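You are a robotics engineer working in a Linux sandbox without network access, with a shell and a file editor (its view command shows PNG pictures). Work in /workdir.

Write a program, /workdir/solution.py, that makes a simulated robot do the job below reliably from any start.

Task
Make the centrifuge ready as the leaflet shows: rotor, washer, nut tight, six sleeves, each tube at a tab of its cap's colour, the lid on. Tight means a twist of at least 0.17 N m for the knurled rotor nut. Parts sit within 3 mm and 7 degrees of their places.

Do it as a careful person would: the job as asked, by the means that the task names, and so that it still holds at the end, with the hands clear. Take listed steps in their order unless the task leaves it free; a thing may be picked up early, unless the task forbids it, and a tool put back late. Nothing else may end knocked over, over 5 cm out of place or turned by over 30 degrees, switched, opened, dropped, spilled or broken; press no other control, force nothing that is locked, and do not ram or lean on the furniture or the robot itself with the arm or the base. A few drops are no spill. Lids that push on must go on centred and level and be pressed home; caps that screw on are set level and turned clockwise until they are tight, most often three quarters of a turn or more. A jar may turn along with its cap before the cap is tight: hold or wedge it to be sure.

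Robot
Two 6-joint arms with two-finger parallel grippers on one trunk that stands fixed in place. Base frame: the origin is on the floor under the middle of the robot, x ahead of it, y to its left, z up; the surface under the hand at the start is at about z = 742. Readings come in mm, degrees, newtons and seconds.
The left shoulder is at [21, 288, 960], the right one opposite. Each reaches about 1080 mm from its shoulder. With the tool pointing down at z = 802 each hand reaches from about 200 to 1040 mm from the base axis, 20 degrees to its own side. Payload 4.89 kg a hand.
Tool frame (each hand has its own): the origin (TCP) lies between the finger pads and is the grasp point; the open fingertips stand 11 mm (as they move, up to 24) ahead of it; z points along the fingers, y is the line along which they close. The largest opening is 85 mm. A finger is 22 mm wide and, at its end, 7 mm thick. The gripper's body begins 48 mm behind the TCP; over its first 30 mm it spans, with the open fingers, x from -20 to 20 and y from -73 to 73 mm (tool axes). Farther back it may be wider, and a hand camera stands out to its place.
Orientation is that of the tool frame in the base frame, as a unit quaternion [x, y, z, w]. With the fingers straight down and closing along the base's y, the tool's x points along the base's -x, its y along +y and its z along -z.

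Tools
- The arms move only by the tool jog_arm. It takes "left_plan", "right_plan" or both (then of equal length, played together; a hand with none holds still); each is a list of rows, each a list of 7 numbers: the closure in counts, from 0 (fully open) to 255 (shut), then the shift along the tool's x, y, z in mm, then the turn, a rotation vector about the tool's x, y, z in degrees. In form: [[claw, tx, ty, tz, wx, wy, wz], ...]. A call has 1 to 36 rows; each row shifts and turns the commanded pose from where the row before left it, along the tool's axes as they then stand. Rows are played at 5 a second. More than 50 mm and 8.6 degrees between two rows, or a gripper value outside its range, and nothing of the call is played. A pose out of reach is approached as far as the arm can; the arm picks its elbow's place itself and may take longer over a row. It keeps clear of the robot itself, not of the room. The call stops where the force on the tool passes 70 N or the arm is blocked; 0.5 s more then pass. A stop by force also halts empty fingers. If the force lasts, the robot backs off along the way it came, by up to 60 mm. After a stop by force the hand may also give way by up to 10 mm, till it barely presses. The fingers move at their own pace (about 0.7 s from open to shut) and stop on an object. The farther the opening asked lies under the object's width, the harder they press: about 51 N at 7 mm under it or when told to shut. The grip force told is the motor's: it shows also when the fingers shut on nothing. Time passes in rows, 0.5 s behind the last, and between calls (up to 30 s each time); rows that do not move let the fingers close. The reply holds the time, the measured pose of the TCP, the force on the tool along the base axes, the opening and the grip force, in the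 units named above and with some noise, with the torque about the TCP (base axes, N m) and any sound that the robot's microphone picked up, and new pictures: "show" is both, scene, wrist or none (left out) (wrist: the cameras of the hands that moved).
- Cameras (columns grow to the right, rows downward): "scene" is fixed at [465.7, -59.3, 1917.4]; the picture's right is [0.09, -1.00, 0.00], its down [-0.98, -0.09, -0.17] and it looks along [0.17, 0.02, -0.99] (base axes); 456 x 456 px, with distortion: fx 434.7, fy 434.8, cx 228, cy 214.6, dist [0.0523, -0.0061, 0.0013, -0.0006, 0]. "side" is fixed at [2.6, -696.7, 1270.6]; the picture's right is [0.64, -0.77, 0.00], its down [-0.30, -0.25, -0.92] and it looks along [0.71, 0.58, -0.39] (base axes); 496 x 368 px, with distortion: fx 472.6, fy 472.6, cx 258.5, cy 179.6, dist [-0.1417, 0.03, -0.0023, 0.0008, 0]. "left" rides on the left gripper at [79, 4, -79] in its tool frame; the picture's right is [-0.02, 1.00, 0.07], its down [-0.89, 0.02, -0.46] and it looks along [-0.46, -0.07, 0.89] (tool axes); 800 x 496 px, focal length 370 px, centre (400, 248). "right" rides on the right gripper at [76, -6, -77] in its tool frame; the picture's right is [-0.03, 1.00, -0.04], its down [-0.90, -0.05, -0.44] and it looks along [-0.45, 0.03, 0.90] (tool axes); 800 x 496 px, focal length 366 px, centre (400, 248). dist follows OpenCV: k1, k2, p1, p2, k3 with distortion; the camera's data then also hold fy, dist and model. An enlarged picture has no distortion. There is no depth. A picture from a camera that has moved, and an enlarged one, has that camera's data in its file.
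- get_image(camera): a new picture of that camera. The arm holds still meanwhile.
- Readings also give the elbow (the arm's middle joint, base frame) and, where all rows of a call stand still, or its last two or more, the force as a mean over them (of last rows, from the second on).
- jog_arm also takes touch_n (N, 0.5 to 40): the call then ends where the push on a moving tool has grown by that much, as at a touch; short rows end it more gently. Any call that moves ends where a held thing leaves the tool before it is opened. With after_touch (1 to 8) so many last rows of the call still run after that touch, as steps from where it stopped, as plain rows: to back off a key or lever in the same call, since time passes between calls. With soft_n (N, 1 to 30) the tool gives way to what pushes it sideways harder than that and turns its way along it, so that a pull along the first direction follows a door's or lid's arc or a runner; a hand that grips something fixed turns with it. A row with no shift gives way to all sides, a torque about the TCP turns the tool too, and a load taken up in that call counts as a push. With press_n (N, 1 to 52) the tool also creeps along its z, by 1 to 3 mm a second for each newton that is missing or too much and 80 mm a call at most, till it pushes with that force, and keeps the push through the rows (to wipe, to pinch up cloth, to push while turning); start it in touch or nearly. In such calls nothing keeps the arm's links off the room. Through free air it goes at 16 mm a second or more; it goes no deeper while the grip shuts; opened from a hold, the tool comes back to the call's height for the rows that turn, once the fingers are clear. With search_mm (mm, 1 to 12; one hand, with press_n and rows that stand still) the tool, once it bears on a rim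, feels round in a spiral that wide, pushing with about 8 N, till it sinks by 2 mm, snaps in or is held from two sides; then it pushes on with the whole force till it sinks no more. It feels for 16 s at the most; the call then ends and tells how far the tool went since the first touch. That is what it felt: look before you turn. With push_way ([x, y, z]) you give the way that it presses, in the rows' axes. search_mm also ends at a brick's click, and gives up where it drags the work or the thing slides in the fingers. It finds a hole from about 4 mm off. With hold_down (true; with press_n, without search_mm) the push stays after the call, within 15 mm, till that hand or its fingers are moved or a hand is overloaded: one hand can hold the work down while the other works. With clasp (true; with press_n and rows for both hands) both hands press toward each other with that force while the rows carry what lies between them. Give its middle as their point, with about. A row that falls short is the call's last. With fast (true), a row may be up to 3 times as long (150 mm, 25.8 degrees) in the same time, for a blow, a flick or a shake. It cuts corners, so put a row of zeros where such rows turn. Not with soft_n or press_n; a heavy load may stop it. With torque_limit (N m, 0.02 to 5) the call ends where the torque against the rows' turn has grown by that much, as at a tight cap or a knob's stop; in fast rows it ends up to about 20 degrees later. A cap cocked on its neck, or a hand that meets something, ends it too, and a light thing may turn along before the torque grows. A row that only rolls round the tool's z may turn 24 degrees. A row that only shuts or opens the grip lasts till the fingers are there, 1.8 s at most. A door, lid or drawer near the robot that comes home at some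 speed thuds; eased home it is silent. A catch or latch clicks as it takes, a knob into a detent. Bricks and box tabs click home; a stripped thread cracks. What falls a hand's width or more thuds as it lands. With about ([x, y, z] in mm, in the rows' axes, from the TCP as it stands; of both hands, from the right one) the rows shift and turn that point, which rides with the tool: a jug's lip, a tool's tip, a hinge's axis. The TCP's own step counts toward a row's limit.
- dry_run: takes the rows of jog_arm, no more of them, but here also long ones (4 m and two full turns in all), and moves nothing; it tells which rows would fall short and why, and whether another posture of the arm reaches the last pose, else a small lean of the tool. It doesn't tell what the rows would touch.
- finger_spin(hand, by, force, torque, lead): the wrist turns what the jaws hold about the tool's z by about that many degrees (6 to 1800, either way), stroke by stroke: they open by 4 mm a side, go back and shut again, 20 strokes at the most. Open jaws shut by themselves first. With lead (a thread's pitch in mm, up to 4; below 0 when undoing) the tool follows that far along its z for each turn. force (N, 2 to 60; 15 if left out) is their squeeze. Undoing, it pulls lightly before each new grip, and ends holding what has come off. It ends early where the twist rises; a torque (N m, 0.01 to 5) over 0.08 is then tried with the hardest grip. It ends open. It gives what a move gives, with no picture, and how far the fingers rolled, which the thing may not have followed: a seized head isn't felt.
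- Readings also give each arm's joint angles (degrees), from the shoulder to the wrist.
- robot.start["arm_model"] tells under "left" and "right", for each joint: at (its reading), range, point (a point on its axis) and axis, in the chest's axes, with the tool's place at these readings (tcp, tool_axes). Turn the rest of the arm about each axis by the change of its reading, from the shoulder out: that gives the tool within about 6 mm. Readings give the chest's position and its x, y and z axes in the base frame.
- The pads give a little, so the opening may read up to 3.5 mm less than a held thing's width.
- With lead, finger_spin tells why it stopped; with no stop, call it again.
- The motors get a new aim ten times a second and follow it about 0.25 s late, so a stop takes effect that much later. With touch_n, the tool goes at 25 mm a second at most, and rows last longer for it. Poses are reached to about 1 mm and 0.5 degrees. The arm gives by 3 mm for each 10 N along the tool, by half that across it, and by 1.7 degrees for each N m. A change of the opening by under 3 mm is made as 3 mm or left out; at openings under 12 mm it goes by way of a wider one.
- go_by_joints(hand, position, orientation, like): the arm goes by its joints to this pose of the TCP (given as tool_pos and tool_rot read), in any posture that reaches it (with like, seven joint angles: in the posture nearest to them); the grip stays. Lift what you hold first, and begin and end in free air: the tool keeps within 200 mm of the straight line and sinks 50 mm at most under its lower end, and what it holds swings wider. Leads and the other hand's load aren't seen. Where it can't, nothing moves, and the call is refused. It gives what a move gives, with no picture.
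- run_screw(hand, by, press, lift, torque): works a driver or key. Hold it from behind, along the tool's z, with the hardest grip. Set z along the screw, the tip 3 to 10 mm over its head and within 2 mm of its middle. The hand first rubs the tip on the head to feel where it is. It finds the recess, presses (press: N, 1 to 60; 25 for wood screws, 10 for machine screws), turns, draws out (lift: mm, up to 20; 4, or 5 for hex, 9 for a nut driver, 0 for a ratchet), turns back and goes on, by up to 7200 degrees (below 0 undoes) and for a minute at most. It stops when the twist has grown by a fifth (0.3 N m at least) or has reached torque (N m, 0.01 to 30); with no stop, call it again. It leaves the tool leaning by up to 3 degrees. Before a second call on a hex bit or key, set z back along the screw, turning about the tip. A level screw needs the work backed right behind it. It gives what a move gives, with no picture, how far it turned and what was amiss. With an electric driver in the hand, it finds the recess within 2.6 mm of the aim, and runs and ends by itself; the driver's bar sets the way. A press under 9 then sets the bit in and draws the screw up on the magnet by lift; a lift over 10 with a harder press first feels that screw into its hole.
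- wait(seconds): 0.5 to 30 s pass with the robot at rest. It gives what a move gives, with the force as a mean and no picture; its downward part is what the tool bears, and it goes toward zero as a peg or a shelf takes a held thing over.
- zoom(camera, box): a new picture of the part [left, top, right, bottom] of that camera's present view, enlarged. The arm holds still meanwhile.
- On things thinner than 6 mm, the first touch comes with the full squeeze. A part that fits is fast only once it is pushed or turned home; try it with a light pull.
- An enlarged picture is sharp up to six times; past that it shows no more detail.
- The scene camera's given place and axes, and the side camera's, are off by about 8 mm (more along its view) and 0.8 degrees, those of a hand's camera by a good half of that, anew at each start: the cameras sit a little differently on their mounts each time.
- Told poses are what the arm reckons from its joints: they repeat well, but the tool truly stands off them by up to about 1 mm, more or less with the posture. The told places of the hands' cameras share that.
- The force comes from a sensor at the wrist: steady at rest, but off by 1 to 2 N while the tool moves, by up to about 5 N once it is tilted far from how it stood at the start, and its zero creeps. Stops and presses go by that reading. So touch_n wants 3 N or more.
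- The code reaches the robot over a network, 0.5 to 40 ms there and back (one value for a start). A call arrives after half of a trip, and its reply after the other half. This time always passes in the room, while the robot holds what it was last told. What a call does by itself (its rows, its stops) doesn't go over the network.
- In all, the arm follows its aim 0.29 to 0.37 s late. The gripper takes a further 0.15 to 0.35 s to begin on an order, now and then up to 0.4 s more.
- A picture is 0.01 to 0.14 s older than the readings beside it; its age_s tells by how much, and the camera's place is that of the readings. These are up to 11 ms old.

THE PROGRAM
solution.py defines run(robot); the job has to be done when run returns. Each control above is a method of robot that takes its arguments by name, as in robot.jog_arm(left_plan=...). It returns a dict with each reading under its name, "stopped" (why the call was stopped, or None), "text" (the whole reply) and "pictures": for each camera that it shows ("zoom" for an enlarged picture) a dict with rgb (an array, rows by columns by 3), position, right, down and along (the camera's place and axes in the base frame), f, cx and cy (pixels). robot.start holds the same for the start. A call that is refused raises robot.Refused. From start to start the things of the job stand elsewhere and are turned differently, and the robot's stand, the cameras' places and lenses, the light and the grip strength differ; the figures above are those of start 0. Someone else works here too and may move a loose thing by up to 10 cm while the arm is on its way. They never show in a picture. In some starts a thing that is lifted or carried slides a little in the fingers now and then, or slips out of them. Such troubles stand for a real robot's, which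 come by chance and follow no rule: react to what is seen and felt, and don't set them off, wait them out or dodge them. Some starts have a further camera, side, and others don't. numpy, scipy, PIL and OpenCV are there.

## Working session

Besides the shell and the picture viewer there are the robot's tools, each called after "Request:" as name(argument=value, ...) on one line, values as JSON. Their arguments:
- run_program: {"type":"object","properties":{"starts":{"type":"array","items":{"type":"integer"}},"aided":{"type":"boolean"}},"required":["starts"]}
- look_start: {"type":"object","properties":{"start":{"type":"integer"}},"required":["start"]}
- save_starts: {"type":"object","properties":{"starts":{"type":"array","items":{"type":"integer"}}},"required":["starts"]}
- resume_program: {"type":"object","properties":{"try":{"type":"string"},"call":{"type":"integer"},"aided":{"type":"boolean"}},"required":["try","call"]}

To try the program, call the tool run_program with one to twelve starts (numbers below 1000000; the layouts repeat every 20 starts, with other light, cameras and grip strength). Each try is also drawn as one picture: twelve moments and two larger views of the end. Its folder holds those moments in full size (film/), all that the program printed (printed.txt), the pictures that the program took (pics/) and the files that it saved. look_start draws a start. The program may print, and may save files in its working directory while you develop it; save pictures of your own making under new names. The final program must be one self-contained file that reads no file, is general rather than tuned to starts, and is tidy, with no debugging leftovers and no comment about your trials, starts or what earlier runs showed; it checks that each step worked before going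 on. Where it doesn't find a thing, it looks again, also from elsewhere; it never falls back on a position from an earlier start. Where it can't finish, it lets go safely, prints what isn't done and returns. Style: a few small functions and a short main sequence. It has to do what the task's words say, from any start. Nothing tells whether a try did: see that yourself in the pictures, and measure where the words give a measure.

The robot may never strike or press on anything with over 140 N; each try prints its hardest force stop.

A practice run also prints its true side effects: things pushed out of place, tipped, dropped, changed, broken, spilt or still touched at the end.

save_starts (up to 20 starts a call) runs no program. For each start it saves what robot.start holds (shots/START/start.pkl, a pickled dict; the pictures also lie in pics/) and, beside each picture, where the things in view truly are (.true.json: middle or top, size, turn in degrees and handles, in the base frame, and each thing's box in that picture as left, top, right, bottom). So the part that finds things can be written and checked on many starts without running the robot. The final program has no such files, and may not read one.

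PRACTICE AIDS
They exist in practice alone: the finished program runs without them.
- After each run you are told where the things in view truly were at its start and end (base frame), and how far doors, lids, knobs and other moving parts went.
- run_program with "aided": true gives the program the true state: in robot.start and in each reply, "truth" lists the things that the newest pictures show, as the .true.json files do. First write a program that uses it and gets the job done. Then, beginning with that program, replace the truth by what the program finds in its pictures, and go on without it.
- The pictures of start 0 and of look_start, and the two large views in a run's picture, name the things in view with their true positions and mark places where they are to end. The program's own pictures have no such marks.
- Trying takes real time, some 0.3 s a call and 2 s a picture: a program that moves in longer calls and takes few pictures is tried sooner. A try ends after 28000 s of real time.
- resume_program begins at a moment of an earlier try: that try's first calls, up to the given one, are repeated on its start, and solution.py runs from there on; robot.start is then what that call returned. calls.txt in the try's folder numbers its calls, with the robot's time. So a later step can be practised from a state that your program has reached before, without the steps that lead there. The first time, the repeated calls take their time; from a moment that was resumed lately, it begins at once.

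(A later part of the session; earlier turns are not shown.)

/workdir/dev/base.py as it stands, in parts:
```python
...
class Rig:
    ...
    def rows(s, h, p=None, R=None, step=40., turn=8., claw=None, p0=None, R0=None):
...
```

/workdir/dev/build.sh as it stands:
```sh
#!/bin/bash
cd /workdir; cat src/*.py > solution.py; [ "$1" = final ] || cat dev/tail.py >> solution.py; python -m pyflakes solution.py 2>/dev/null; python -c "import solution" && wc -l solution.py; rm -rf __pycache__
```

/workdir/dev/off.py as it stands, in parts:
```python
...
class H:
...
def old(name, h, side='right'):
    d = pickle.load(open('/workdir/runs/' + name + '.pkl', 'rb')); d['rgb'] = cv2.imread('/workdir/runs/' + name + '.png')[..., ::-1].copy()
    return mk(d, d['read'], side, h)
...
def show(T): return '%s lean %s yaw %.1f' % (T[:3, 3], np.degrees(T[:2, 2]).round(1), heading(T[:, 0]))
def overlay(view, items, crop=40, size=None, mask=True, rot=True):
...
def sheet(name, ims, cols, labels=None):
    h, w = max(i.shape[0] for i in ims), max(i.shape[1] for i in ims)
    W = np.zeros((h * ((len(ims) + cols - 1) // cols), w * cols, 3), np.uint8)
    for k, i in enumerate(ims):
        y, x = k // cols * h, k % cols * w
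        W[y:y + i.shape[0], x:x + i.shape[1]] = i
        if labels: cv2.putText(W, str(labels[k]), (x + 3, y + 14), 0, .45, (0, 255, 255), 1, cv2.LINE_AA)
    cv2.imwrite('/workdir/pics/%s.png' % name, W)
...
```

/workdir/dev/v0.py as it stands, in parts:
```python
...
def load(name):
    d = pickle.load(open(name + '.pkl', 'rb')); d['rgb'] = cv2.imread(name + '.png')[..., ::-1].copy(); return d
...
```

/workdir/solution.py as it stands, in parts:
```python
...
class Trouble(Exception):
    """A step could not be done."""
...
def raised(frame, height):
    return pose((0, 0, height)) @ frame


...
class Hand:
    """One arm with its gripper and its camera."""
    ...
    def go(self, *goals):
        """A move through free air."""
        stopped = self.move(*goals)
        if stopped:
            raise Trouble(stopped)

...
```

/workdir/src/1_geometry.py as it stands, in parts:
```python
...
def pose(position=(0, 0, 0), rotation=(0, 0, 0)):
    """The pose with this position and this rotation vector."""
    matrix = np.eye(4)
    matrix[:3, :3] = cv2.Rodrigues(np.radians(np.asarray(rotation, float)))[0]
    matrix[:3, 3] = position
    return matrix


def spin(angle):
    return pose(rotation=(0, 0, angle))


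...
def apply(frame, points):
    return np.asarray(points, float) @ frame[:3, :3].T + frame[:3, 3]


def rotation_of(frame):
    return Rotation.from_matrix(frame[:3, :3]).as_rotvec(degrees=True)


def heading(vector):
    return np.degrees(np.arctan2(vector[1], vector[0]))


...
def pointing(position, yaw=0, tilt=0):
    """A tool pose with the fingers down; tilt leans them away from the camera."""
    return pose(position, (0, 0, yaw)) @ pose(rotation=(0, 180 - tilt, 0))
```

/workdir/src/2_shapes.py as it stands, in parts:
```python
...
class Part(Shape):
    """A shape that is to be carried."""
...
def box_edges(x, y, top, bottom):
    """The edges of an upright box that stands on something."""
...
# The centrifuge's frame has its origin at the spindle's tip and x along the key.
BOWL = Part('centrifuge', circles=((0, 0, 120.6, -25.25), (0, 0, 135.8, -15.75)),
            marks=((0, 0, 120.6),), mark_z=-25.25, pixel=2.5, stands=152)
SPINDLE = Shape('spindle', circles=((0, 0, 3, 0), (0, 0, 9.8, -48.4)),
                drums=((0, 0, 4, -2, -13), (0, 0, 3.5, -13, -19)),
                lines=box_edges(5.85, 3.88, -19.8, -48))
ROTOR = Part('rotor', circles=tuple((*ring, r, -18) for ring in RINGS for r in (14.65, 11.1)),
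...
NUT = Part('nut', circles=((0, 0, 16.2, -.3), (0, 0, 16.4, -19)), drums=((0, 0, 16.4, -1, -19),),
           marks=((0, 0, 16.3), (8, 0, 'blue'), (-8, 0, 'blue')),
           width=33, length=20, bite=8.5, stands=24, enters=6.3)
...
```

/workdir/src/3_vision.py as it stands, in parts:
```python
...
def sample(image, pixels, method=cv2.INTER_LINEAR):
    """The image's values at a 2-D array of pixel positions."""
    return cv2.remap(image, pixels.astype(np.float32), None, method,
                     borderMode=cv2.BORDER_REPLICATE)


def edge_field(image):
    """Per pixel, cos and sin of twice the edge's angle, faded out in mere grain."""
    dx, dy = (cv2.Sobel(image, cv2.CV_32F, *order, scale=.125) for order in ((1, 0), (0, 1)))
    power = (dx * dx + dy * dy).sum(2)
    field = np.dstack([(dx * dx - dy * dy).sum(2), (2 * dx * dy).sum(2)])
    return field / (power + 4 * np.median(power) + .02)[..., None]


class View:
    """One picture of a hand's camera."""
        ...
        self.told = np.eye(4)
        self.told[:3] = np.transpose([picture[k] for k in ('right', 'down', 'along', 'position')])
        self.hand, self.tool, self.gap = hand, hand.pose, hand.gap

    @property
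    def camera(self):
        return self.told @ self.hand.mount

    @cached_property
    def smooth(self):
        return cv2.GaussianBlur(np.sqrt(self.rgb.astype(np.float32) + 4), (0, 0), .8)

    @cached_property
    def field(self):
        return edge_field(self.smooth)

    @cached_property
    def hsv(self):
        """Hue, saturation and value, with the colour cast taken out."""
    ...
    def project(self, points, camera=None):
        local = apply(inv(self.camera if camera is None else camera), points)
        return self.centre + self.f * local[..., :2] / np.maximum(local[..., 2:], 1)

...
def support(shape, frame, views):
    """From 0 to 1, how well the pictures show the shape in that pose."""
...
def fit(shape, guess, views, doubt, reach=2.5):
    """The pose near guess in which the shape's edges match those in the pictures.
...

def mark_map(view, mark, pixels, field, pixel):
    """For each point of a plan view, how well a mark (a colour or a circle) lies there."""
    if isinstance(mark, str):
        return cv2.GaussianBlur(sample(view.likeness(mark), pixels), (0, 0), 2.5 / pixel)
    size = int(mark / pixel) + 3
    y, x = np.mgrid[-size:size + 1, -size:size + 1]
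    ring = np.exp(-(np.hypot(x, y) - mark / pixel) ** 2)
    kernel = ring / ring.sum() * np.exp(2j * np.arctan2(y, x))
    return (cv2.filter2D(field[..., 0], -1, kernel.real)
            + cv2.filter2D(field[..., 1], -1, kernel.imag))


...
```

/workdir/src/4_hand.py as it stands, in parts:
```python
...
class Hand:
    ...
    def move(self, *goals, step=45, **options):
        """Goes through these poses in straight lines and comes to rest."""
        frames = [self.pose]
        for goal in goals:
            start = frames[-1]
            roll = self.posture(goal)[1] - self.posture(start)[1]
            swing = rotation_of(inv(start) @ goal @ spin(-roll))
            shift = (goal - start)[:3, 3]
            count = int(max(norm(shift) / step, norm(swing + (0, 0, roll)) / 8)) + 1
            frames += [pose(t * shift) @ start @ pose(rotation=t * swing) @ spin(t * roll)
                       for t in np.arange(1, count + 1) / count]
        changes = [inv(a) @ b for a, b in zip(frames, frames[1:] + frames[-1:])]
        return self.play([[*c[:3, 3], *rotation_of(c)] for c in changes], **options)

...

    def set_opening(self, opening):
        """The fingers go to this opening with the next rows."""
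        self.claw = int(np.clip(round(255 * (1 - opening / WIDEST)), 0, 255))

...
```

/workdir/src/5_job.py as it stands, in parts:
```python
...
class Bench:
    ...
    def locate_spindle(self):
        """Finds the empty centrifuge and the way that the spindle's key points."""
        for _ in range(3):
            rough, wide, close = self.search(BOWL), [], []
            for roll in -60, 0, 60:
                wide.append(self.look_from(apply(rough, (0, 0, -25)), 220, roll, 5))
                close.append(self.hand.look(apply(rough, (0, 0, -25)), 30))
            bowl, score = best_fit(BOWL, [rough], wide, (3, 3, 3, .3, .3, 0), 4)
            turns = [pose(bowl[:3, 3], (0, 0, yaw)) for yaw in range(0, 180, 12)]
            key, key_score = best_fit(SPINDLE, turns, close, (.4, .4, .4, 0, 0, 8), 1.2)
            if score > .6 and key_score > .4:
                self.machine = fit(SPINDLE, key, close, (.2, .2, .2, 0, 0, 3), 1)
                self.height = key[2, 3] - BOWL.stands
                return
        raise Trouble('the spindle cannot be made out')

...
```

```bash
cd /workdir && head -75 runs/006_start20/printed.txt | cut -c1-230; cat >> dev/off.py <<'E'
class Run:
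    def __init__(s, name):
        s.dir = glob.glob('/workdir/runs/%s*' % name)[0]; s.meta = {m['n']: m for m in pickle.load(open(s.dir + '/views.pkl', 'rb')) if m['n']}
        s.h = {}
        for m in s.meta.values(): s.h.setdefault(m['side'], H()).mount = m['mount']
        files = sorted(glob.glob(s.dir + '/pics/*.png'), key=lambda f: int(os.path.basename(f).split('_')[0]))
        s.files = dict(zip(sorted(s.meta), files[-len(s.meta):]))
    def __call__(s, n):
        m = s.meta[n]; h = s.h[m['side']]; h.pose, h.gap = m['tool'], m['gap']
        return View(dict(m['pic'], rgb=cv2.imread(s.files[n])[..., ::-1].copy()), h)
E
ls runs/006_start20/pics | grep png | tr '\n' ' '
```

```text
    #1 3s l 13  [ 430.1  519.8 1072. ] l[0.1 0.1] y-0.0 F[0.6, -0.6, 0.1] T[0.08, 0.08, -0.01] gap 85.2 j7 -35.5 
    #2 5s r 7  [ 692.1 -301.7 1053.1] l[-0.  -0.1] y-1.0 F[-0.8, -0.5, 0.3] T[0.08, -0.11, -0.02] gap 85.2 j7 -0.4 
  sightings(rotor, v3) -> ([ 786.6 -298.4  780.9] l[-0.3  0.1] y63.6)
    #4 8s r 6  [ 671.  -300.3  983. ] l[-21.3   0.3] y-1.1 F[-0.4, 0.2, 1.6] T[-0.05, 0.02, -0.05] gap 85.2 j7 -0.3 
  best_fit(rotor, (v5)) -> ([ 783.5 -298.7  782.4] l[-0.1  0.1] y63.6, 0.85)
    #6 12s r 18  [ 786.  -292.5  935.5] l[0.1 0.3] y-111.1 F[0.1, -0.1, 0.7] T[0.01, 0.03, 0.0] gap 85.2 j7 110.7 
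  best_fit(rotor, (v7)) -> ([ 783.5 -301.8  781.6] l[ 0.1 -0.1] y63.6, 0.87)
    #8 17s r 17  [ 829.8 -301.9  930. ] l[17.5 -0.3] y-0.9 F[-0.3, -0.2, 0.7] T[0.04, -0.05, 0.02] gap 85.2 j7 -0.3 
  best_fit(rotor, (v9)) -> ([ 787.6 -298.5  780.8] l[-0.1  0.1] y63.7, 0.89)
    #10 21s r 17  [ 790.8 -302.3  935.2] l[-0.1 -0.2] y109.1 F[0.5, -0.2, 0.8] T[0.04, 0.08, -0.01] gap 85.2 j7 -110.5 
  best_fit(rotor, (v11)) -> ([ 781.9 -297.5  781.7] l[-0.2 -0.1] y63.6, 0.92)
    #12 25s r 17  [ 782.3 -300.9  935.5] l[ 0.1 -0. ] y-1.1 F[0.0, -1.1, 0.6] T[0.17, 0.0, -0.01] gap 85.2 j7 -0.1 
  best_fit(rotor, (v13)) -> ([ 785.7 -298.6  781.7] l[0.  0.2] y63.6, 0.82)
  correct_mount(rotor) -> ([ 783.5 -299.4  775.7] l[ 0. -0.] y63.6, 0.15)
  mount [-1.3  -3.69  4.52] [0.19 0.14 0.06]
    #14 28s r 11  [ 695.3 -113.3 1176. ] l[0.2 0.1] y15.1 F[0.2, -0.1, 0.9] T[0.03, 0.04, -0.01] gap 85.2 j7 -0.3 
  sightings(centrifuge, v15) -> ([772.  -43.1 893.9] l[ 0.1 -0. ] y-0.0)
    #16 31s r 11  [ 765.   -41.  1001.3] l[-5.  -1.8] y78.4 F[-0.3, 0.1, 1.2] T[-0.02, -0.03, 0.0] gap 85.2 j7 -59.7 
    #19 34s r 11  [ 766.9  -45.8 1001.6] l[-4.8 -1.2] y18.3 F[-0.2, -0.1, 0.1] T[0.02, -0.04, 0.0] gap 85.2 j7 0.0 
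    #22 37s r 11  [ 765.2  -51.7 1000.4] l[-4.6 -1.8] y-41.7 F[0.3, 0.1, 0.9] T[-0.01, 0.06, -0.01] gap 85.2 j7 59.4 
  best_fit(centrifuge, (v17, v20, v23)) -> ([772.1 -43.5 894. ] l[ 0.  -0.1] y-0.0, 0.93)
  best_fit(spindle, (v18, v21, v24)) -> ([772.  -43.4 894.4] l[0. 0.] y98.6, 0.69)
    #25 41s r 12  [ 566.7 -345.2 1065.8] l[0.1 0.1] y-6.9 F[0.1, 0.0, 1.0] T[0.0, 0.02, -0.01] gap 85.2 j7 0.2 
  sightings(rotor, v26) -> ([ 784.1 -299.1  774.6] l[ 0.2 -0. ] y63.7)
  sightings(washer, v26) -> ([ 832.1 -429.   759.3] l[ 0.1 -0. ] y0.0)
  sightings(nut, v26) -> ([ 744.5 -446.4  766.3] l[ 0. -0.] y0.0)
  sightings(sleeve, v26) -> ([ 657.7 -243.6  813.3] l[ 0. -0.] y0.0, [ 655.5 -372.8  814.1] l[-0.  -0.1] y0.0, [ 656.9 -286.7  813.8] l[ 0.1 -0. ] y0.0, [ 762.6 -339.9  814.2] l[-0.3 -0.1] y-0.0, [ 654.8 -415.6  814.3] l[ 0. -0.] 
  sightings(red tube, v26) -> ([ 607.9 -286.1  834. ] l[ 0. -0.] y0.0, [ 605.5 -458.1  833.9] l[-0.1 -0.1] y0.0)
  sightings(yellow tube, v26) -> ([ 607.  -329.2  834.6] l[0.  0.2] y0.0, [ 606.4 -372.1  834.3] l[0.  0.1] y0.0)
  sightings(purple tube, v26) -> ([ 606.1 -415.   834.1] l[0. 0.] y0.0, [ 608.3 -243.4  834.3] l[ 0.1 -0. ] y0.0)
    #27 44s r 7  [ 737.5 -346.3 1066.1] l[-0.2  0.2] y-4.9 F[-0.9, -0.3, 0.3] T[0.05, -0.12, -0.01] gap 85.2 j7 -0.2 
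  sightings(rotor, v28) -> ([ 783.6 -299.   774.7] l[-0.1  0.1] y63.6)
  sightings(washer, v28) -> ([ 832.8 -429.2  758.6] l[ 0.  -0.1] y0.0)
  sightings(nut, v28) -> ([ 746.3 -447.7  765.8] l[-0.2  0.1] y0.0)
  sightings(sleeve, v28) -> ([ 656.3 -329.7  812.5] l[-0.  0.] y0.0, [ 656.9 -286.7  813.3] l[-0.1 -0.2] y0.0, [ 655.2 -415.8  813.7] l[0.1 0. ] y0.0, [ 657.4 -243.7  814. ] l[-0.1  0. ] y0.0, [ 655.7 -372.8  812.8] l[ 0.  -0.1] y
put_in(rotor, [  0.   0. -18.] l[0. 0.] y0.0) ... #28 44s
  choose_grip(rotor, [ 783.6 -299.   774.7] l[-0.1  0.1] y63.6) -> [-0.  -0.   8.5] l[0. 0.] y-150.0
    #29 51s r 18  [ 783.6 -297.9  828. ] l[ 0.  -0.2] y93.6 F[-0.3, 0.2, 0.7] T[-0.03, -0.05, 0.0] gap 39.6 j7 -94.6 
  sightings(rotor, v30) -> ([ 783.2 -299.1  775.8] l[-0.1  0.1] y63.6)
  choose_grip(rotor, [ 783.2 -299.1  775.8] l[-0.1  0.1] y63.6) -> [-0.  -0.   8.5] l[0. 0.] y-150.0
    #31 52s r 3  [ 783.5 -299.   802.9] l[-0.1  0.1] y93.6 F[0.3, -0.5, 1.4] T[0.08, 0.05, 0.0] gap 39.6 j7 -94.6 
    #32 54s r 5 {'touch_n': 10} [ 782.8 -299.7  784.2] l[-0.1  0.1] y93.6 F[0.0, -0.5, 0.9] T[0.09, 0.01, 0.0] gap 39.6 j7 -94.6 
    #33 55s r 2  [ 783.5 -298.5  784.1] l[-0.1  0.1] y93.6 F[-0.3, -0.7, 0.3] T[0.12, -0.04, -0.01] gap 39.6 j7 -94.6 
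    #34 56s r 2  [ 782.6 -299.6  784.2] l[-0.1  0.1] y93.6 F[0.0, -0.8, 0.9] T[0.13, 0.0, 0.0] gap 39.6 j7 -94.6 
    #35 58s r 1  [ 782.6 -299.6  784.3] l[-0.1  0.1] y94.1 F[0.0, 0.0, 1.6] T[0.01, -0.01, 0.0] gap 30.0 j7 -95.1 
  pick(rotor) -> [-0.4 -0.6  8.5] l[-0. -0.] y-149.5
    #36 63s r 25  [773.6 -42.4 944. ] l[-0.3  0.1] y-51.1 F[-0.1, -0.1, -0.6] T[0.02, -0.01, -0.01] gap 30.0 j7 69.5 
  best_fit(centrifuge, (v37)) -> ([772.4 -43.2 894.1] l[0. 0.] y98.6, 0.83)
  best_fit(rotor, (v37)) -> ([774.4 -42.5 935.8] l[-0.3 -0. ] y-81.4, 0.81)
    #38 64s r 2  [771.7 -43.1 944.6] l[0.1 0.6] y-50.9 F[0.2, 0.1, -0.9] T[0.0, 0.02, 0.0] gap 30.0 j7 69.5 
  best_fit(centrifuge, (v39)) -> ([772.2 -43.3 893.7] l[0. 0.] y98.6, 0.83)
  best_fit(rotor, (v39)) -> ([772.3 -43.7 935.9] l[0.1 0.4] y-81.4, 0.81)
    #40 66s r 2  [771.2 -42.8 934.6] l[ 0.2 -0.2] y-51.0 F[0.3, -0.6, -0.6] T[0.1, 0.04, -0.01] gap 30.0 j7 69.3 
    #41 67s r 2  [771.9 -42.  935.8] l[-0.3  0.1] y-51.0 F[0.5, -0.2, -0.1] T[0.04, 0.06, -0.01] gap 30.0 j7 69.5 
    #42 68s r 2  [771.6 -43.2 935.5] l[0.  0.6] y-51.0 F[0.5, 0.2, -1.3] T[-0.03, 0.07, -0.02] gap 30.0 j7 69.5 
  line_up(rotor) -> [-0.7  0.2  8.7] l[-0.1 -0.1] y-149.6
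    #43 70s r 15 {'touch_n': 12} [772.4 -43.5 908.9] l[0.3 0.3] y-50.9 F[-0.4, -0.5, 1.6] T[0.01, -0.05, 0.02] gap 30.0 j7 69.3 ["stopped in row 11 (right hand): the force on the tool changed by as much as was asked; the commanded
  lower(rotor) -> False
    #44 72s r 5  [771.  -43.5 944.2] l[ 0.  -0.3] y-51.0 F[0.0, 0.0, -1.1] T[0.01, 0.01, 0.01] gap 30.0 j7 69.3 
  best_fit(centrifuge, (v45)) -> ([772.3 -43.4 894. ] l[0. 0.] y98.6, 0.85)
  best_fit(rotor, (v45)) -> ([771.4 -43.9 936. ] l[ 0.1 -0.4] y-81.3, 0.82)
    #46 73s r 2  [771.9 -42.3 935.2] l[-0.3  0.1] y-50.9 F[-0.3, 0.1, -0.4] T[-0.02, -0.02, 0.01] gap 30.0 j7 69.5 
    #47 74s r 2  [771.3 -43.  935.1] l[-0.   0.5] y-51.4 F[-0.6, 0.3, -0.5] T[-0.03, -0.06, 0.0] gap 30.0 j7 70.0 
    #48 76s r 2  [772.2 -43.4 935.4] l[ 0.1 -0.2] y-51.0 F[-0.1, -0.4, -0.9] T[0.07, -0.02, -0.01] gap 30.0 j7 69.2 
  line_up(rotor) -> [-0.6  0.   8.2] l[-0.1  0. ] y-149.7
    #49 78s r 15 {'touch_n': 12} [772.4 -43.7 908.9] l[ 0.1 -0.2] y-51.0 F[0.0, -0.6, 1.2] T[0.06, 0.03, 0.03] gap 30.0 j7 69.2 ["stopped in row 11 (right hand): the force on the tool changed by as much as was asked; the commanded
  lower(rotor) -> False
    #50 80s r 5  [771.4 -41.8 944.1] l[-0.2  0.1] y-50.9 F[-0.4, 0.0, -0.3] T[0.01, -0.03, -0.01] gap 30.0 j7 69.5 
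  best_fit(centrifuge, (v51)) -> ([772.1 -43.3 893.8] l[0. 0.] y98.6, 0.82)
  best_fit(rotor, (v51)) -> ([771.6 -42.2 935.7] l[-0.1  0. ] y-81.3, 0.81)
    #52 81s r 2  [772.  -43.6 935. ] l[-0.2  0.1] y-51.4 F[-0.6, 0.1, -0.3] T[-0.01, -0.07, 0.01] gap 30.0 j7 69.9 
    #53 82s r 2  [771.9 -42.1 935.2] l[-0.3  0.1] y-51.0 F[-0.3, 0.1, -0.8] T[-0.01, -0.02, 0.01] gap 30.0 j7 69.4 
    #54 83s r 2  [772.  -43.6 935.1] l[ 0.2 -0.2] y-51.0 F[0.2, 0.6, -1.3] T[-0.08, 0.04, 0.01] gap 30.0 j7 69.2 
  line_up(rotor) -> [-0.4 -0.1  8.4] l[-0.1  0. ] y-149.6
    #55 86s r 15 {'touch_n': 12} [772.1 -43.7 909. ] l[-0.3  0.1] y-50.8 F[-0.2, -0.1, 1.7] T[-0.01, -0.02, 0.11] gap 30.0 j7 69.2 ["stopped in row 10 (right hand): the force on the tool changed by as much as was asked; the comman
000_left.png 000_right.png 000_scene.png 000_side.png 004_right.png 006_zoom.png 009_zoom.png 011_zoom.png 014_zoom.png 016_zoom.png 019_right.png 021_right.png 022_zoom.png 025_right.png 026_zoom.png 028_right.png 029_zoom.png 032_right.png 034_right.png 037_right.png 046_right.png 048_right.png 055_right.png 062_right.png 
```

```bash
cd /workdir && cat > dev/t5.py <<'E'
exec(open('/workdir/dev/off.py').read())
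R = Run('006'); Z = [R(n) for n in (18, 21, 24)]
for y in (90, 96, 99, 102, 105, 108):
    G = fit(SPINDLE, pose((772.1, -43.5, 894), (0, 0, y)), Z, (.4, .4, .4, 0, 0, 8), 1.2); print(y, show(G), support(SPINDLE, G, Z))
G = pose((772.1, -43.45, 894.1), (0, 0, 102))
sheet('a', [overlay(z, [(SPINDLE, G)], size=(500, 600), crop=15) for z in Z], 3)
E
python dev/t5.py
```

```text
90 [771.96 -43.41 894.46] lean [0. 0.] yaw 98.5 0.6882271307543567
96 [771.96 -43.41 894.45] lean [0. 0.] yaw 98.6 0.6887343994783756
99 [771.97 -43.41 894.43] lean [0. 0.] yaw 98.5 0.6862291739489124
102 [771.97 -43.42 894.47] lean [0. 0.] yaw 98.6 0.6884054510573999
105 [772.07 -43.42 894.36] lean [0. 0.] yaw 101.0 0.6441900163769736
108 [772.08 -43.42 894.31] lean [0. 0.] yaw 102.6 0.6307383813543412
```

View /workdir/pics/a.png

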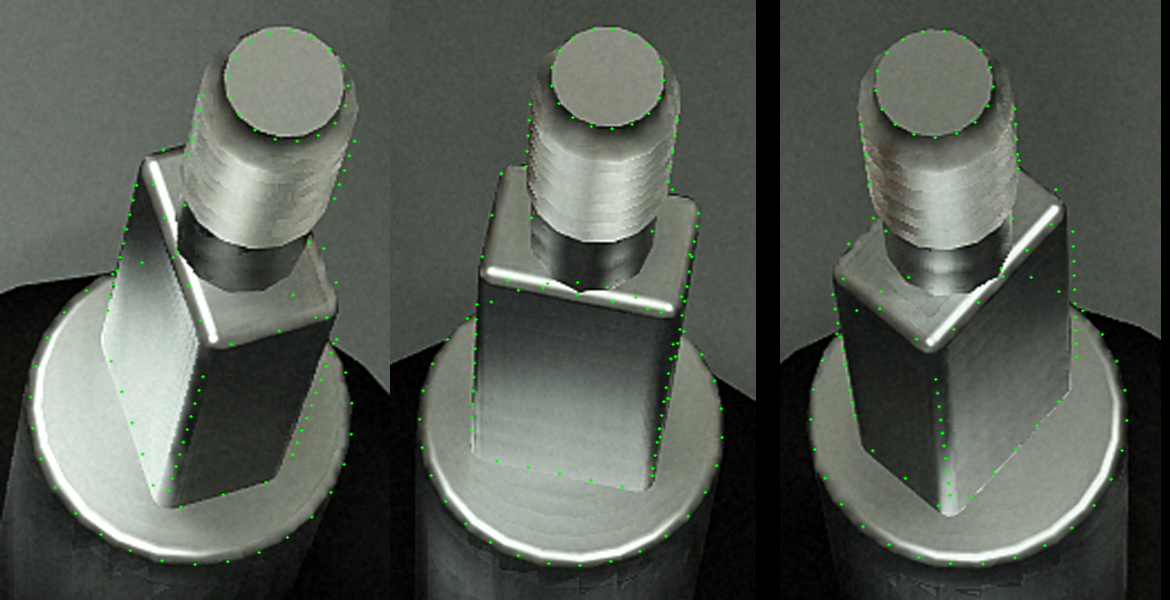

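```bash
cd /workdir && python - <<'E'
s = open('src/3_vision.py').read()
s = s.replace('''def mark_map(''', '''def key_twist(frame, views):
    """The angle by which the level edges of the spindle's key are turned against the frame."""
    angles = []
    for view, side, z in product(views, range(4), KEY[2:]):
        face = frame @ spin(90 * side)
        depth, half = KEY[side % 2], KEY[1 - side % 2] - 1
        if apply(inv(face), view.camera[:3, 3])[0] > 20:
            x, y = np.meshgrid(depth + np.arange(-.8, .8, .1), np.arange(-half, half, .1))
            patch = sample(view.smooth, view.project(apply(face, np.dstack([x, y, 0 * x + z]))))
            angles.append(heading(edge_field(patch)[1:-1, 1:-1].sum((0, 1))) / 2)
    return np.median(angles)


def mark_map(''')
open('src/3_vision.py', 'w').write(s)
s = open('src/1_geometry.py').read().replace('cached_property\n', 'cached_property\nfrom itertools import product\n'); open('src/1_geometry.py', 'w').write(s)
s = open('src/2_shapes.py').read().replace('box_edges(5.85, 3.88, -19.8, -48)', 'box_edges(*KEY)').replace("BOWL = Part(", "KEY = (5.85, 3.88, -19.8, -48)           # half length, half width, top, bottom\nBOWL = Part("); open('src/2_shapes.py', 'w').write(s)
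s = open('src/5_job.py').read().replace("fit(SPINDLE, key, close, (.2, .2, .2, 0, 0, 3), 1)", "key @ spin(key_twist(key, close))"); open('src/5_job.py', 'w').write(s)
E
cat > dev/t5.py <<'E'
exec(open('/workdir/dev/off.py').read())
med = np.median
R = Run('006'); Z = [R(n) for n in (18, 21, 24)]
h = H(); c = np.load('dev/c0.npy'); h.mount = pose(c[:3], c[3:6]); Z0 = [old('003_start0/sp%d_zoom' % i, h) for i in range(5)]
def m2(a):
    if isinstance(a, list): print(np.round(a, 1))
    return med(a)
np.median = m2
for y in (98, 102, 106):
    print(y + key_twist(pose((772.1, -43.45, 894.1), (0, 0, y)), Z), y + key_twist(pose((772.25, -45, 893.6), (0, 0, y)), Z0))
E
python dev/t5.py
cat src/1* src/2* src/3* src/4* > solution.py; cat >> solution.py <<'E'
np.set_printoptions(precision=2, suppress=True, linewidth=200)
def run(robot):
    h = Hand(robot, 'right'); l = Hand(robot, 'left')
    l.go(pointing((430, 520, 1080)))
    cmd = [h.pose.copy()]
    def play(rows, tag, **kw):
        h.play(rows, **kw)
        for r in rows: cmd[0] = cmd[0] @ pose(r[:3], r[3:])
        print('%-14s' % tag, (h.pose - cmd[0])[:3, 3], rotation_of(h.pose @ inv(cmd[0])))
    Z = [0] * 6
    def line(v, n): return [list(np.array(v) / n) + [0, 0, 0]] * n
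    def ease(v, n):
        s = np.diff(1 - (1 - np.arange(n + 1) / n) ** 3); return [list(np.array(v) * k) + [0, 0, 0] for k in s]
    play(line((-250, 380, 60), 12), 'far')
    for i in range(2): play([Z] * 3, 'still')
    for ax in (0, 1):
        for sg in (1, 1, 1, 1, -1, -1, -1, -1, 1, -1):
            r = [0] * 6; r[ax] = .4 * sg; play([r, Z], 'ax%d %+d' % (ax, sg))
    for k in range(2):
        play(line((100, -250, -50), 6), 'away'); play(line((-100, 250, 0), 6) + line((0, 0, 50), 2) + [Z], 'back fast')
        play([Z] * 5, 'still'); play(line((0, 0, 10), 1) + [Z], 'down10');  play(line((0, 0, 20), 5), 'down20 slow'); play(line((0, 0, -30), 1), 'up')
    for k in range(2):
        play(line((100, -250, -50), 6), 'away'); play(ease((-100, 250, 50), 17), 'back eased')
        play([Z] * 5, 'still'); play(line((0, 0, 10), 1) + [Z], 'down10');  play(line((0, 0, 20), 5), 'down20 slow'); play(line((0, 0, -30), 1), 'up')
    for k in range(3):
        play(line((100, -250, -50), 6), 'away'); play(line((-100, 250, 0), 6) + line((0, 0, 50), 2) + [Z], 'back fast')
        a = np.array([0, 1.5, -1.1, .8, -.5, .3, 0]); play([list(d * np.array([1, 1, 0, .4, .4, .4])) for d in np.diff(a)], 'dither')
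E
```

```text
[ 3.7  1.2  4.6  1.8  3.4 10.4  3.8  1.3  3.1  3.5]
[ 3.5  5.1  3.4  5.7  2.7  3.7  5.9  5.   3.2 -0.1]
101.45283 101.59477
[ 0.5 -6.3  0.2 -3.   0.1  4.9 -0.4 -6.5 -0.2 -5.8]
[ 0.   0.4 -0.2  1.5 -6.  -5.2 -0.1 -0.  -1.3  0.2 -0.9 -3.7]
101.69257 101.838455
[ -3.1 -15.2  -2.2  -5.4  -3.4  -0.4  -5.5 -16.7  -3.3 -10.3]
[ -3.3  -2.8  -3.7  -2.7  -8.   -9.3  -3.1  -4.   -4.4 -13.1  -4.5  -3.1  -4.9  -6.8]
101.59873 101.75384
```

Request:
run_program(starts=[20], aided=true)

```text
start 20: the program ran to its end; ended at 94 s after 57 calls; force stops 0; side effects: none; picture: runs/007_start20/film.png
truly, at the start (base frame, mm): benchtop centrifuge middle [765.0, -45.0, 818.0], turned -78.0 degrees; six-armed rotor middle [783.0, -300.0, 761.0], turned -116.0 degrees; rotor washer middle [832.0, -430.0, 757.0], turned -93.0 degrees; tube sleeve middle [657.0, -244.0, 780.0], turned 109.0 degrees; red-capped sample tube middle [608.0, -287.0, 790.0], turned 178.0 degrees; tube sleeve middle [656.0, -287.0, 780.0], turned -67.0 degrees; yellow-capped sample tube middle [606.0, -373.0, 790.0], turned 133.0 degrees; tube sleeve middle [656.0, -330.0, 780.0], turned 2.0 degrees; purple-capped sample tube middle [608.0, -244.0, 790.0], turned 155.0 degrees; tube sleeve middle [655.0, -373.0, 780.0], turned -45.0 degrees; red-capped sample tube middle [605.0, -459.0, 790.0], turned 36.0 degrees; tube sleeve middle [655.0, -416.0, 780.0], turned 173.0 degrees; yellow-capped sample tube middle [607.0, -330.0, 790.0], turned 33.0 degrees; tube sleeve middle [654.0, -459.0, 780.0], turned 73.0 degrees; purple-capped sample tube middle [606.0, -416.0, 790.0], turned -85.0 degrees; domed centrifuge lid middle [708.0, 308.0, 784.0], turned -90.0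 degrees
truly, at the end (base frame, mm): benchtop centrifuge middle [765.0, -45.0, 818.0], turned -78.0 degrees; six-armed rotor middle [783.0, -300.0, 761.0], turned -116.0 degrees; rotor washer middle [832.0, -430.0, 757.0], turned -93.0 degrees; tube sleeve middle [657.0, -244.0, 780.0], turned 109.0 degrees; red-capped sample tube middle [608.0, -287.0, 790.0], turned 178.0 degrees; tube sleeve middle [656.0, -287.0, 780.0], turned -67.0 degrees; yellow-capped sample tube middle [606.0, -373.0, 790.0], turned 133.0 degrees; tube sleeve middle [656.0, -330.0, 780.0], turned 2.0 degrees; purple-capped sample tube middle [608.0, -244.0, 790.0], turned 155.0 degrees; tube sleeve middle [655.0, -373.0, 780.0], turned -45.0 degrees; red-capped sample tube middle [605.0, -459.0, 790.0], turned 36.0 degrees; tube sleeve middle [655.0, -416.0, 780.0], turned 173.0 degrees; yellow-capped sample tube middle [607.0, -330.0, 790.0], turned 33.0 degrees; tube sleeve middle [654.0, -459.0, 780.0], turned 73.0 degrees; purple-capped sample tube middle [606.0, -416.0, 790.0], turned -85.0 degrees; domed centrifuge lid middle [708.0, 308.0, 784.0], turned -90.0 degrees
. 0. 0.]
ax0 +1         [-0.52  0.4  -0.5 ] [0. 0. 0.]
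ax0 +1         [-0.12  0.4  -0.5 ] [0. 0. 0.]
ax0 +1         [-0.52  1.2  -0.4 ] [0. 0. 0.]
ax0 -1         [-0.92  1.1  -0.5 ] [0. 0. 0.]
ax0 -1         [-0.42  0.2  -0.5 ] [0. 0. 0.]
ax0 -1         [-0.82  0.3  -0.5 ] [0. 0. 0.]
ax0 -1         [-1.22  0.3  -0.5 ] [0. 0. 0.]
ax0 +1         [-0.82  0.3  -0.5 ] [0. 0. 0.]
ax0 -1         [-1.22  0.3  -0.5 ] [0. 0. 0.]
ax1 +1         [-0.72  0.9  -0.7 ] [0. 0. 0.]
ax1 +1         [-0.72  0.5  -0.7 ] [0. 0. 0.]
ax1 +1         [-0.72  0.1  -0.7 ] [0. 0. 0.]
ax1 +1         [-0.92  0.8  -0.6 ] [0. 0. 0.]
ax1 -1         [-0.12  0.7  -0.7 ] [0. 0. 0.]
ax1 -1         [-0.82  0.4  -0.6 ] [0. 0. 0.]
ax1 -1         [-0.82  0.8  -0.6 ] [0. 0. 0.]
ax1 -1         [-0.82  1.2  -0.6 ] [0. 0. 0.]
ax1 +1         [-0.82  0.8  -0.6 ] [0. 0. 0.]
ax1 -1         [-0.82  1.2  -0.6 ] [0. 0. 0.]
away           [-0.72 -0.   -0.6 ] [0.11 0.   0.  ]
back fast      [-0.52  0.8  -0.2 ] [0. 0. 0.]
still          [-0.62  0.7  -0.1 ] [0. 0. 0.]
down10         [-0.74  0.8  -0.4 ] [0. 0. 0.]
down20 slow    [-0.58  0.8  -0.  ] [0. 0. 0.]
up             [-0.62  0.8  -0.5 ] [0. 0. 0.]
away           [-1.22 -0.   -0.8 ] [0.11 0.   0.  ]
back fast      [-0.72  0.5  -0.5 ] [0. 0. 0.]
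still          [-0.72  0.5  -0.5 ] [0. 0. 0.]
down10         [-0.54  0.7  -0.5 ] [0. 0. 0.]
down20 slow    [-0.48  0.8  -0.7 ] [0. 0. 0.]
up             [-0.42  0.7  -0.6 ] [0. 0. 0.]
away           [-0.92 -0.1  -0.9 ] [0.11 0.   0.  ]
back eased     [-1.42  0.7  -0.9 ] [0. 0. 0.]
still          [-1.42  0.6  -0.9 ] [0. 0. 0.]
down10         [-1.24  0.4  -1.1 ] [0. 0. 0.]
down20 slow    [-1.38  0.4  -0.6 ] [0. 0. 0.]
up             [-1.42  0.4  -0.4 ] [0. 0. 0.]
away           [-1.42 -0.4  -0.5 ] [ 0.23 -0.11  0.  ]
back eased     [-1.42  0.5  -1.4 ] [0. 0. 0.]
still          [-1.32  0.4  -1.3 ] [0. 0. 0.]
down10         [-1.44  0.4  -0.8 ] [0. 0. 0.]
down20 slow    [-1.28  0.5  -1.1 ] [0. 0. 0.]
up             [-1.42  0.3  -1.4 ] [0. 0. 0.]
away           [-1.62  0.3  -0.9 ] [ 0.23 -0.11  0.  ]
back fast      [-1.52  0.7  -1.2 ] [0. 0. 0.]
dither         [-1.77  0.65 -1.2 ] [-0.11  0.11 -0.11]
away           [-1.27  0.85 -1.  ] [-0.11  0.11 -0.11]
back fast      [-1.57  0.75 -1.3 ] [-0.11  0.11 -0.11]
dither         [-1.31  0.6  -1.3 ] [-0.11  0.11 -0.  ]
away           [-2.01 -0.2  -1.2 ] [ 0.    0.   -0.11]
back fast      [-1.91  0.5  -1.8 ] [-0.11  0.11 -0.11]
dither         [-1.96  0.16 -1.6 ] [-0.    0.    0.11]
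```

```bash
cd /workdir
python - <<'E'
s = open('src/4_hand.py').read()
a = s.index("        changes = [inv(a)"); b = s.index("    def set_opening")
s = s[:a] + '''        rows, aim = [], self.pose
        for frame in frames[1:]:
            change = inv(aim) @ frame
            rows.append(np.r_[change[:3, 3], rotation_of(change)].round(1))
            aim = aim @ pose(*np.split(rows[-1], 2))
        return self.play(rows + [np.zeros(6)], **options)

    def go(self, *goals):
        """A move through free air. The arm skips tiny steps, so it ends with a clear one."""
        stopped = self.move(*goals[:-1], raised(goals[-1], 2.5) @ spin(1.2), goals[-1])
        if stopped:
            raise Trouble(stopped)

''' + s[b:]
open('src/4_hand.py', 'w').write(s)
s = open('src/5_job.py').read()
import re
s = re.sub(r' +hand\.settle\(.*\n', '', s)
open('src/5_job.py', 'w').write(s)
E
dev/build.sh
```

```text
959 solution.py
```

Request:
run_program(starts=[20])

```text
start 20: the program ran to its end; ended at 115 s after 68 calls; force stops 0; side effects: none; picture: runs/008_start20/film.png
truly, at the start (base frame, mm): benchtop centrifuge middle [765.0, -45.0, 818.0], turned -78.0 degrees; six-armed rotor middle [783.0, -300.0, 761.0], turned -116.0 degrees; rotor washer middle [832.0, -430.0, 757.0], turned -93.0 degrees; tube sleeve middle [657.0, -244.0, 780.0], turned 109.0 degrees; red-capped sample tube middle [608.0, -287.0, 790.0], turned 178.0 degrees; tube sleeve middle [656.0, -287.0, 780.0], turned -67.0 degrees; yellow-capped sample tube middle [606.0, -373.0, 790.0], turned 133.0 degrees; tube sleeve middle [656.0, -330.0, 780.0], turned 2.0 degrees; purple-capped sample tube middle [608.0, -244.0, 790.0], turned 155.0 degrees; tube sleeve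 middle [655.0, -373.0, 780.0], turned -45.0 degrees; red-capped sample tube middle [605.0, -459.0, 790.0], turned 36.0 degrees; tube sleeve middle [655.0, -416.0, 780.0], turned 173.0 degrees; yellow-capped sample tube middle [607.0, -330.0, 790.0], turned 33.0 degrees; tube sleeve middle [654.0, -459.0, 780.0], turned 73.0 degrees; purple-capped sample tube middle [606.0, -416.0, 790.0], turned -85.0 degrees; domed centrifuge lid middle [708.0, 308.0, 784.0], turned -90.0 degrees
truly, at the end (base frame, mm): benchtop centrifuge middle [765.0, -45.0, 818.0], turned -78.0 degrees; six-armed rotor middle [772.0, -44.0, 861.0], turned 101.0 degrees; rotor washer middle [772.0, -45.0, 878.0], turned -79.0 degrees; tube sleeve middle [657.0, -244.0, 780.0], turned 109.0 degrees; red-capped sample tube middle [608.0, -287.0, 790.0], turned 178.0 degrees; tube sleeve middle [656.0, -287.0, 780.0], turned -67.0 degrees; yellow-capped sample tube middle [606.0, -373.0, 790.0], turned 133.0 degrees; tube sleeve middle [656.0, -330.0, 780.0], turned 2.0 degrees; purple-capped sample tube middle [608.0, -244.0, 790.0], turned 155.0 degrees; tube sleeve middle [655.0, -373.0, 780.0], turned -45.0 degrees; red-capped sample tube middle [605.0, -459.0, 790.0], turned 36.0 degrees; tube sleeve middle [655.0, -416.0, 780.0], turned 173.0 degrees; yellow-capped sample tube middle [607.0, -330.0, 790.0], turned 33.0 degrees; tube sleeve middle [654.0, -459.0, 780.0], turned 73.0 degrees; purple-capped sample tube middle [606.0, -416.0, 790.0], turned -85.0 degrees; domed centrifuge lid middle [708.0, 308.0, 784.0], turned -90.0 degrees
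 gap 37.7 j7 6.9 
    #52 91s r 4  [772.1 -43.7 959.5] l[-0.1  0.3] y11.4 F[0.2, -0.2, 0.4] T[0.04, 0.04, 0.0] gap 37.7 j7 7.0 
  best_fit(washer, (v53)) -> ([772.2 -43.5 880.9] l[-0.   0.2] y101.4, 0.80)
  seated(washer) -> True
put_in(nut, [ 0.   0.  13.7] l[0. 0.] y0.0) ... #53 91s
  choose_grip(nut, [ 746. -448.  766.] l[-0.2  0.1] y0.0) -> [-0.  0. 15.] l[ 0. -0.] y165.0
    #54 96s r 16  [ 747.3 -448.3  826.4] l[0.1 0.2] y-15.2 F[-0.7, -0.2, 0.7] T[0.03, -0.1, -0.01] gap 43.7 j7 1.6 
  sightings(nut, v55) -> ()
  sightings(nut, v56) -> ([ 746.3 -446.7  764.3] l[0. 0.] y0.0)
  choose_grip(nut, [ 746.3 -446.7  764.3] l[0. 0.] y0.0) -> [-0.  0. 15.] l[ 0. -0.] y165.0
    #57 97s r 4  [ 746.1 -447.2  790.9] l[-0.1 -0.2] y-14.8 F[0.0, -0.7, -0.1] T[0.11, 0.0, 0.0] gap 43.7 j7 1.2 
    #58 99s r 4 {'touch_n': 10} [ 746.6 -446.4  779.5] l[0.2 0.3] y-14.8 F[0.2, -0.7, 0.3] T[0.12, 0.04, 0.0] gap 43.7 j7 1.5 
    #59 101s r 1  [ 746.6 -446.5  779.5] l[0.2 0.3] y-14.8 F[0.2, -0.7, 0.5] T[0.12, 0.05, 0.0] gap 31.7 j7 1.5 
  pick(nut) -> [ 0.3 -0.2 15.2] l[ 0.  -0.3] y165.2
    #60 104s r 16  [771.9 -42.  940.8] l[-0.4  0.4] y11.4 F[-0.2, -0.3, 0.4] T[0.04, -0.04, -0.01] gap 31.7 j7 7.2 
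  best_fit(centrifuge, (v61)) -> ([772.3 -42.8 893.7] l[0. 0.] y101.3, 0.68)
  best_fit(nut, (v61, v62)) -> ([772.2 -41.9 925.6] l[-0.7  0.2] y26.2, 0.12)
    #63 106s r 3  [771.9 -42.9 932.6] l[0.7 0.3] y11.5 F[0.2, -0.1, 0.4] T[0.03, 0.02, 0.01] gap 31.7 j7 6.9 
  line_up(nut) -> [-0.2  0.1 15.2] l[ 0.4 -0.2] y165.2
    #64 108s r 5 {'touch_n': 5} [772.8 -43.4 921.9] l[0.3 0. ] y11.5 F[0.2, 0.0, 0.9] T[-0.09, 0.0, 0.0] gap 31.7 j7 6.8 ["stopped in row 5 (right hand): the force on the tool changed by as much as was asked; the commanded pose now lies on the row's line, as far along as the tool got"]
  lower(nut) -> True
    #65 109s r 1  [772.8 -43.4 921.9] l[0.3 0. ] y11.5 F[-0.3, 0.2, 0.5] T[-0.02, -0.02, 0.01] gap 42.0 j7 6.8 
    #66 110s r 4  [772.8 -43.2 982.2] l[0.1 0. ] y11.6 F[0.1, -0.1, 0.2] T[0.03, 0.02, -0.03] gap 42.0 j7 6.7 
  best_fit(nut, (v67)) -> ([774.1 -42.8 905. ] l[-1.3 -0.3] y101.3, 0.29)
  seated(nut) -> False
Stopped: the nut is not in its seat. Not done: nut, tightening the nut, sleeve, sleeve, sleeve, sleeve, sleeve, sleeve, red tube, yellow tube, purple tube, red tube, yellow tube, purple tube, lid
    #68 115s r 17  [ 429.2 -519.8 1072.4] l[0.1 0.1] y-0.1 F[-0.5, -0.5, 0.5] T[0.08, -0.06, -0.01] gap 42.0 j7 -35.5 
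END calls 68 sim 115 real 107 cpu 7
```

```bash
cd /workdir && sed -n '/put_in(rotor/,/#52/p' runs/008_start20/printed.txt | cut -c1-135; cat > dev/t5.py <<'E'
exec(open('/workdir/dev/off.py').read())
R = Run('008')
L = [(55, pose((746.3,-446.7,764.3))), (56, pose((746.3,-446.7,764.3))), (62, pose((772.2,-41.9,925.6))), (61, pose((772.2,-41.9,925.6))), (67, pose((772.5,-43,906.7)))]
sheet('a', [overlay(R(n), [(NUT, G)], size=(390, 500), crop=25) for n, G in L], 5)
E
python dev/t5.py
```

```text
put_in(rotor, [  0.   0. -18.] l[0. 0.] y0.0) ... #28 47s
  choose_grip(rotor, [ 783.7 -299.3  774.2] l[-0.  0.] y63.5) -> [-0.  -0.   8.5] l[0. 0.] y-150.0
    #29 53s r 19  [ 783.3 -299.7  827.1] l[0.1 0.1] y93.6 F[0.5, 0.0, 0.7] T[0.0, 0.06, 0.01] gap 39.6 j7 -94.6 
  sightings(rotor, v30) -> ([ 783.  -299.1  776.1] l[-0.2  0. ] y63.5)
  choose_grip(rotor, [ 783.  -299.1  776.1] l[-0.2  0. ] y63.5) -> [-0.  -0.   8.5] l[0. 0.] y-150.0
    #31 55s r 4  [ 782.5 -299.2  802.9] l[-0.2 -0.2] y93.2 F[0.1, -0.2, 0.6] T[0.03, -0.01, -0.01] gap 39.6 j7 -94.4 
    #32 57s r 5 {'touch_n': 10} [ 783.4 -299.8  784.5] l[-0.2  0.5] y93.8 F[-0.3, -0.2, 1.5] T[0.04, -0.05, 0.0] gap 39.6 j7 -94.7 
    #33 58s r 1  [ 783.4 -299.8  784.5] l[-0.2  0.5] y93.8 F[-0.1, -0.2, 1.6] T[0.05, 0.01, -0.01] gap 30.0 j7 -94.7 
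  pick(rotor) -> [-0.8  0.4  8.4] l[0.4 0.1] y-149.7
    #34 64s r 25  [771.  -42.9 945.2] l[ 0.1 -0.7] y-48.3 F[0.5, -0.4, 0.0] T[0.07, 0.09, 0.02] gap 30.0 j7 66.4 
  best_fit(centrifuge, (v35)) -> ([772.2 -43.  893.9] l[0. 0.] y101.5, 0.86)
  best_fit(rotor, (v35)) -> ([772.  -42.7 936.8] l[-0.1 -0.4] y-78.4, 0.82)
    #36 65s r 3  [771.2 -42.9 935.5] l[ 0.2 -0.2] y-48.5 F[0.2, 0.1, -0.9] T[0.0, 0.02, 0.0] gap 30.0 j7 66.8 
  line_up(rotor) -> [-0.6  0.8  8.4] l[0.3 0.1] y-149.9
    #37 69s r 15 {'touch_n': 12} [771.8 -43.2 884.3] l[ 0.2 -0.2] y-48.5 F[-0.4, -0.9, 3.9] T[0.08, 0.08, 0.0] gap 30.0 j7 66.7 
  lower(rotor) -> True
    #38 71s r 1  [771.8 -43.2 884.2] l[ 0.2 -0.2] y-48.5 F[-0.1, -0.6, 0.6] T[0.08, 0.0, -0.01] gap 39.6 j7 66.8 
    #39 72s r 4  [771.9 -43.3 942.4] l[ 0.  -0.3] y-48.6 F[-1.1, -0.1, 0.0] T[0.02, -0.15, -0.03] gap 39.6 j7 66.8 
  best_fit(rotor, (v40)) -> ([772.8 -43.1 875.6] l[ 0.2 -0.1] y101.3, 0.81)
  seated(rotor) -> True
put_in(washer, [  0.   0. -13.] l[0. 0.] y0.0) ... #40 72s
  choose_grip(washer, [ 832.4 -429.6  758.8] l[ 0.  -0.1] y0.0) -> [-0.   0.  15.5] l[0. 0.] y180.0
    #41 76s r 15  [ 833.  -429.6  819.3] l[0.3 0.1] y-0.0 F[0.1, -0.1, 0.7] T[0.04, 0.02, 0.02] gap 39.6 j7 -10.7 
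  sightings(washer, v42) -> ([ 833.2 -429.   759.6] l[0.1 0. ] y0.0)
  choose_grip(washer, [ 833.2 -429.   759.6] l[0.1 0. ] y177.0) -> [ 0.  -0.  15.5] l[-0.  0.] y-0.0
    #43 78s r 4  [ 832.9 -428.9  785.5] l[-0.3 -0.1] y-2.9 F[0.0, -0.1, 0.6] T[0.02, 0.01, 0.0] gap 39.6 j7 -7.8 
    #44 79s r 4 {'touch_n': 10} [ 833.  -428.7  776.2] l[0.  0.3] y-2.9 F[-0.7, 0.4, 1.1] T[-0.05, -0.09, 0.0] gap 39.6 j7 -7.6 
    #45 81s r 1  [ 833.  -428.7  776.2] l[0.  0.3] y-2.9 F[-0.4, 0.4, 1.0] T[-0.04, -0.05, 0.0] gap 28.1 j7 -7.6 
  pick(washer) -> [-0.2 -0.2 16.6] l[-0.1 -0.3] y0.1
    #46 84s r 16  [773.4 -43.7 928.6] l[ 0.  -0.2] y11.4 F[0.2, -0.5, 0.6] T[0.07, 0.05, 0.01] gap 28.1 j7 6.8 
  best_fit(centrifuge, (v47)) -> ([772.3 -42.7 893.9] l[0. 0.] y101.4, 0.70)
  best_fit(washer, (v47, v48)) -> ([773.4 -42.9 912.2] l[-0.1 -0.3] y-168.8, 0.77)
    #49 86s r 3  [772.5 -43.1 918.4] l[0.3 0. ] y11.5 F[-0.2, 0.0, 0.9] T[0.0, -0.03, 0.01] gap 28.1 j7 6.8 
  line_up(washer) -> [-0.1  0.7 16.4] l[ 0.1 -0.1] y0.1
    #50 88s r 7 {'touch_n': 5} [772.4 -43.8 899.3] l[-0.   0.3] y11.5 F[0.2, -0.6, 1.3] T[0.09, -0.01, -0.01] gap 28.1 j7 6.9 ["stopped
  lower(washer) -> True
    #51 90s r 1  [772.4 -43.8 899.3] l[-0.   0.3] y11.5 F[0.1, -0.3, 0.6] T[0.06, 0.02, 0.0] gap 37.7 j7 6.9 
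    #52 91s r 4  [772.1 -43.7 959.5] l[-0.1  0.3] y11.4 F[0.2, -0.2, 0.4] T[0.04, 0.04, 0.0] gap 37.7 j7 7.0 
```

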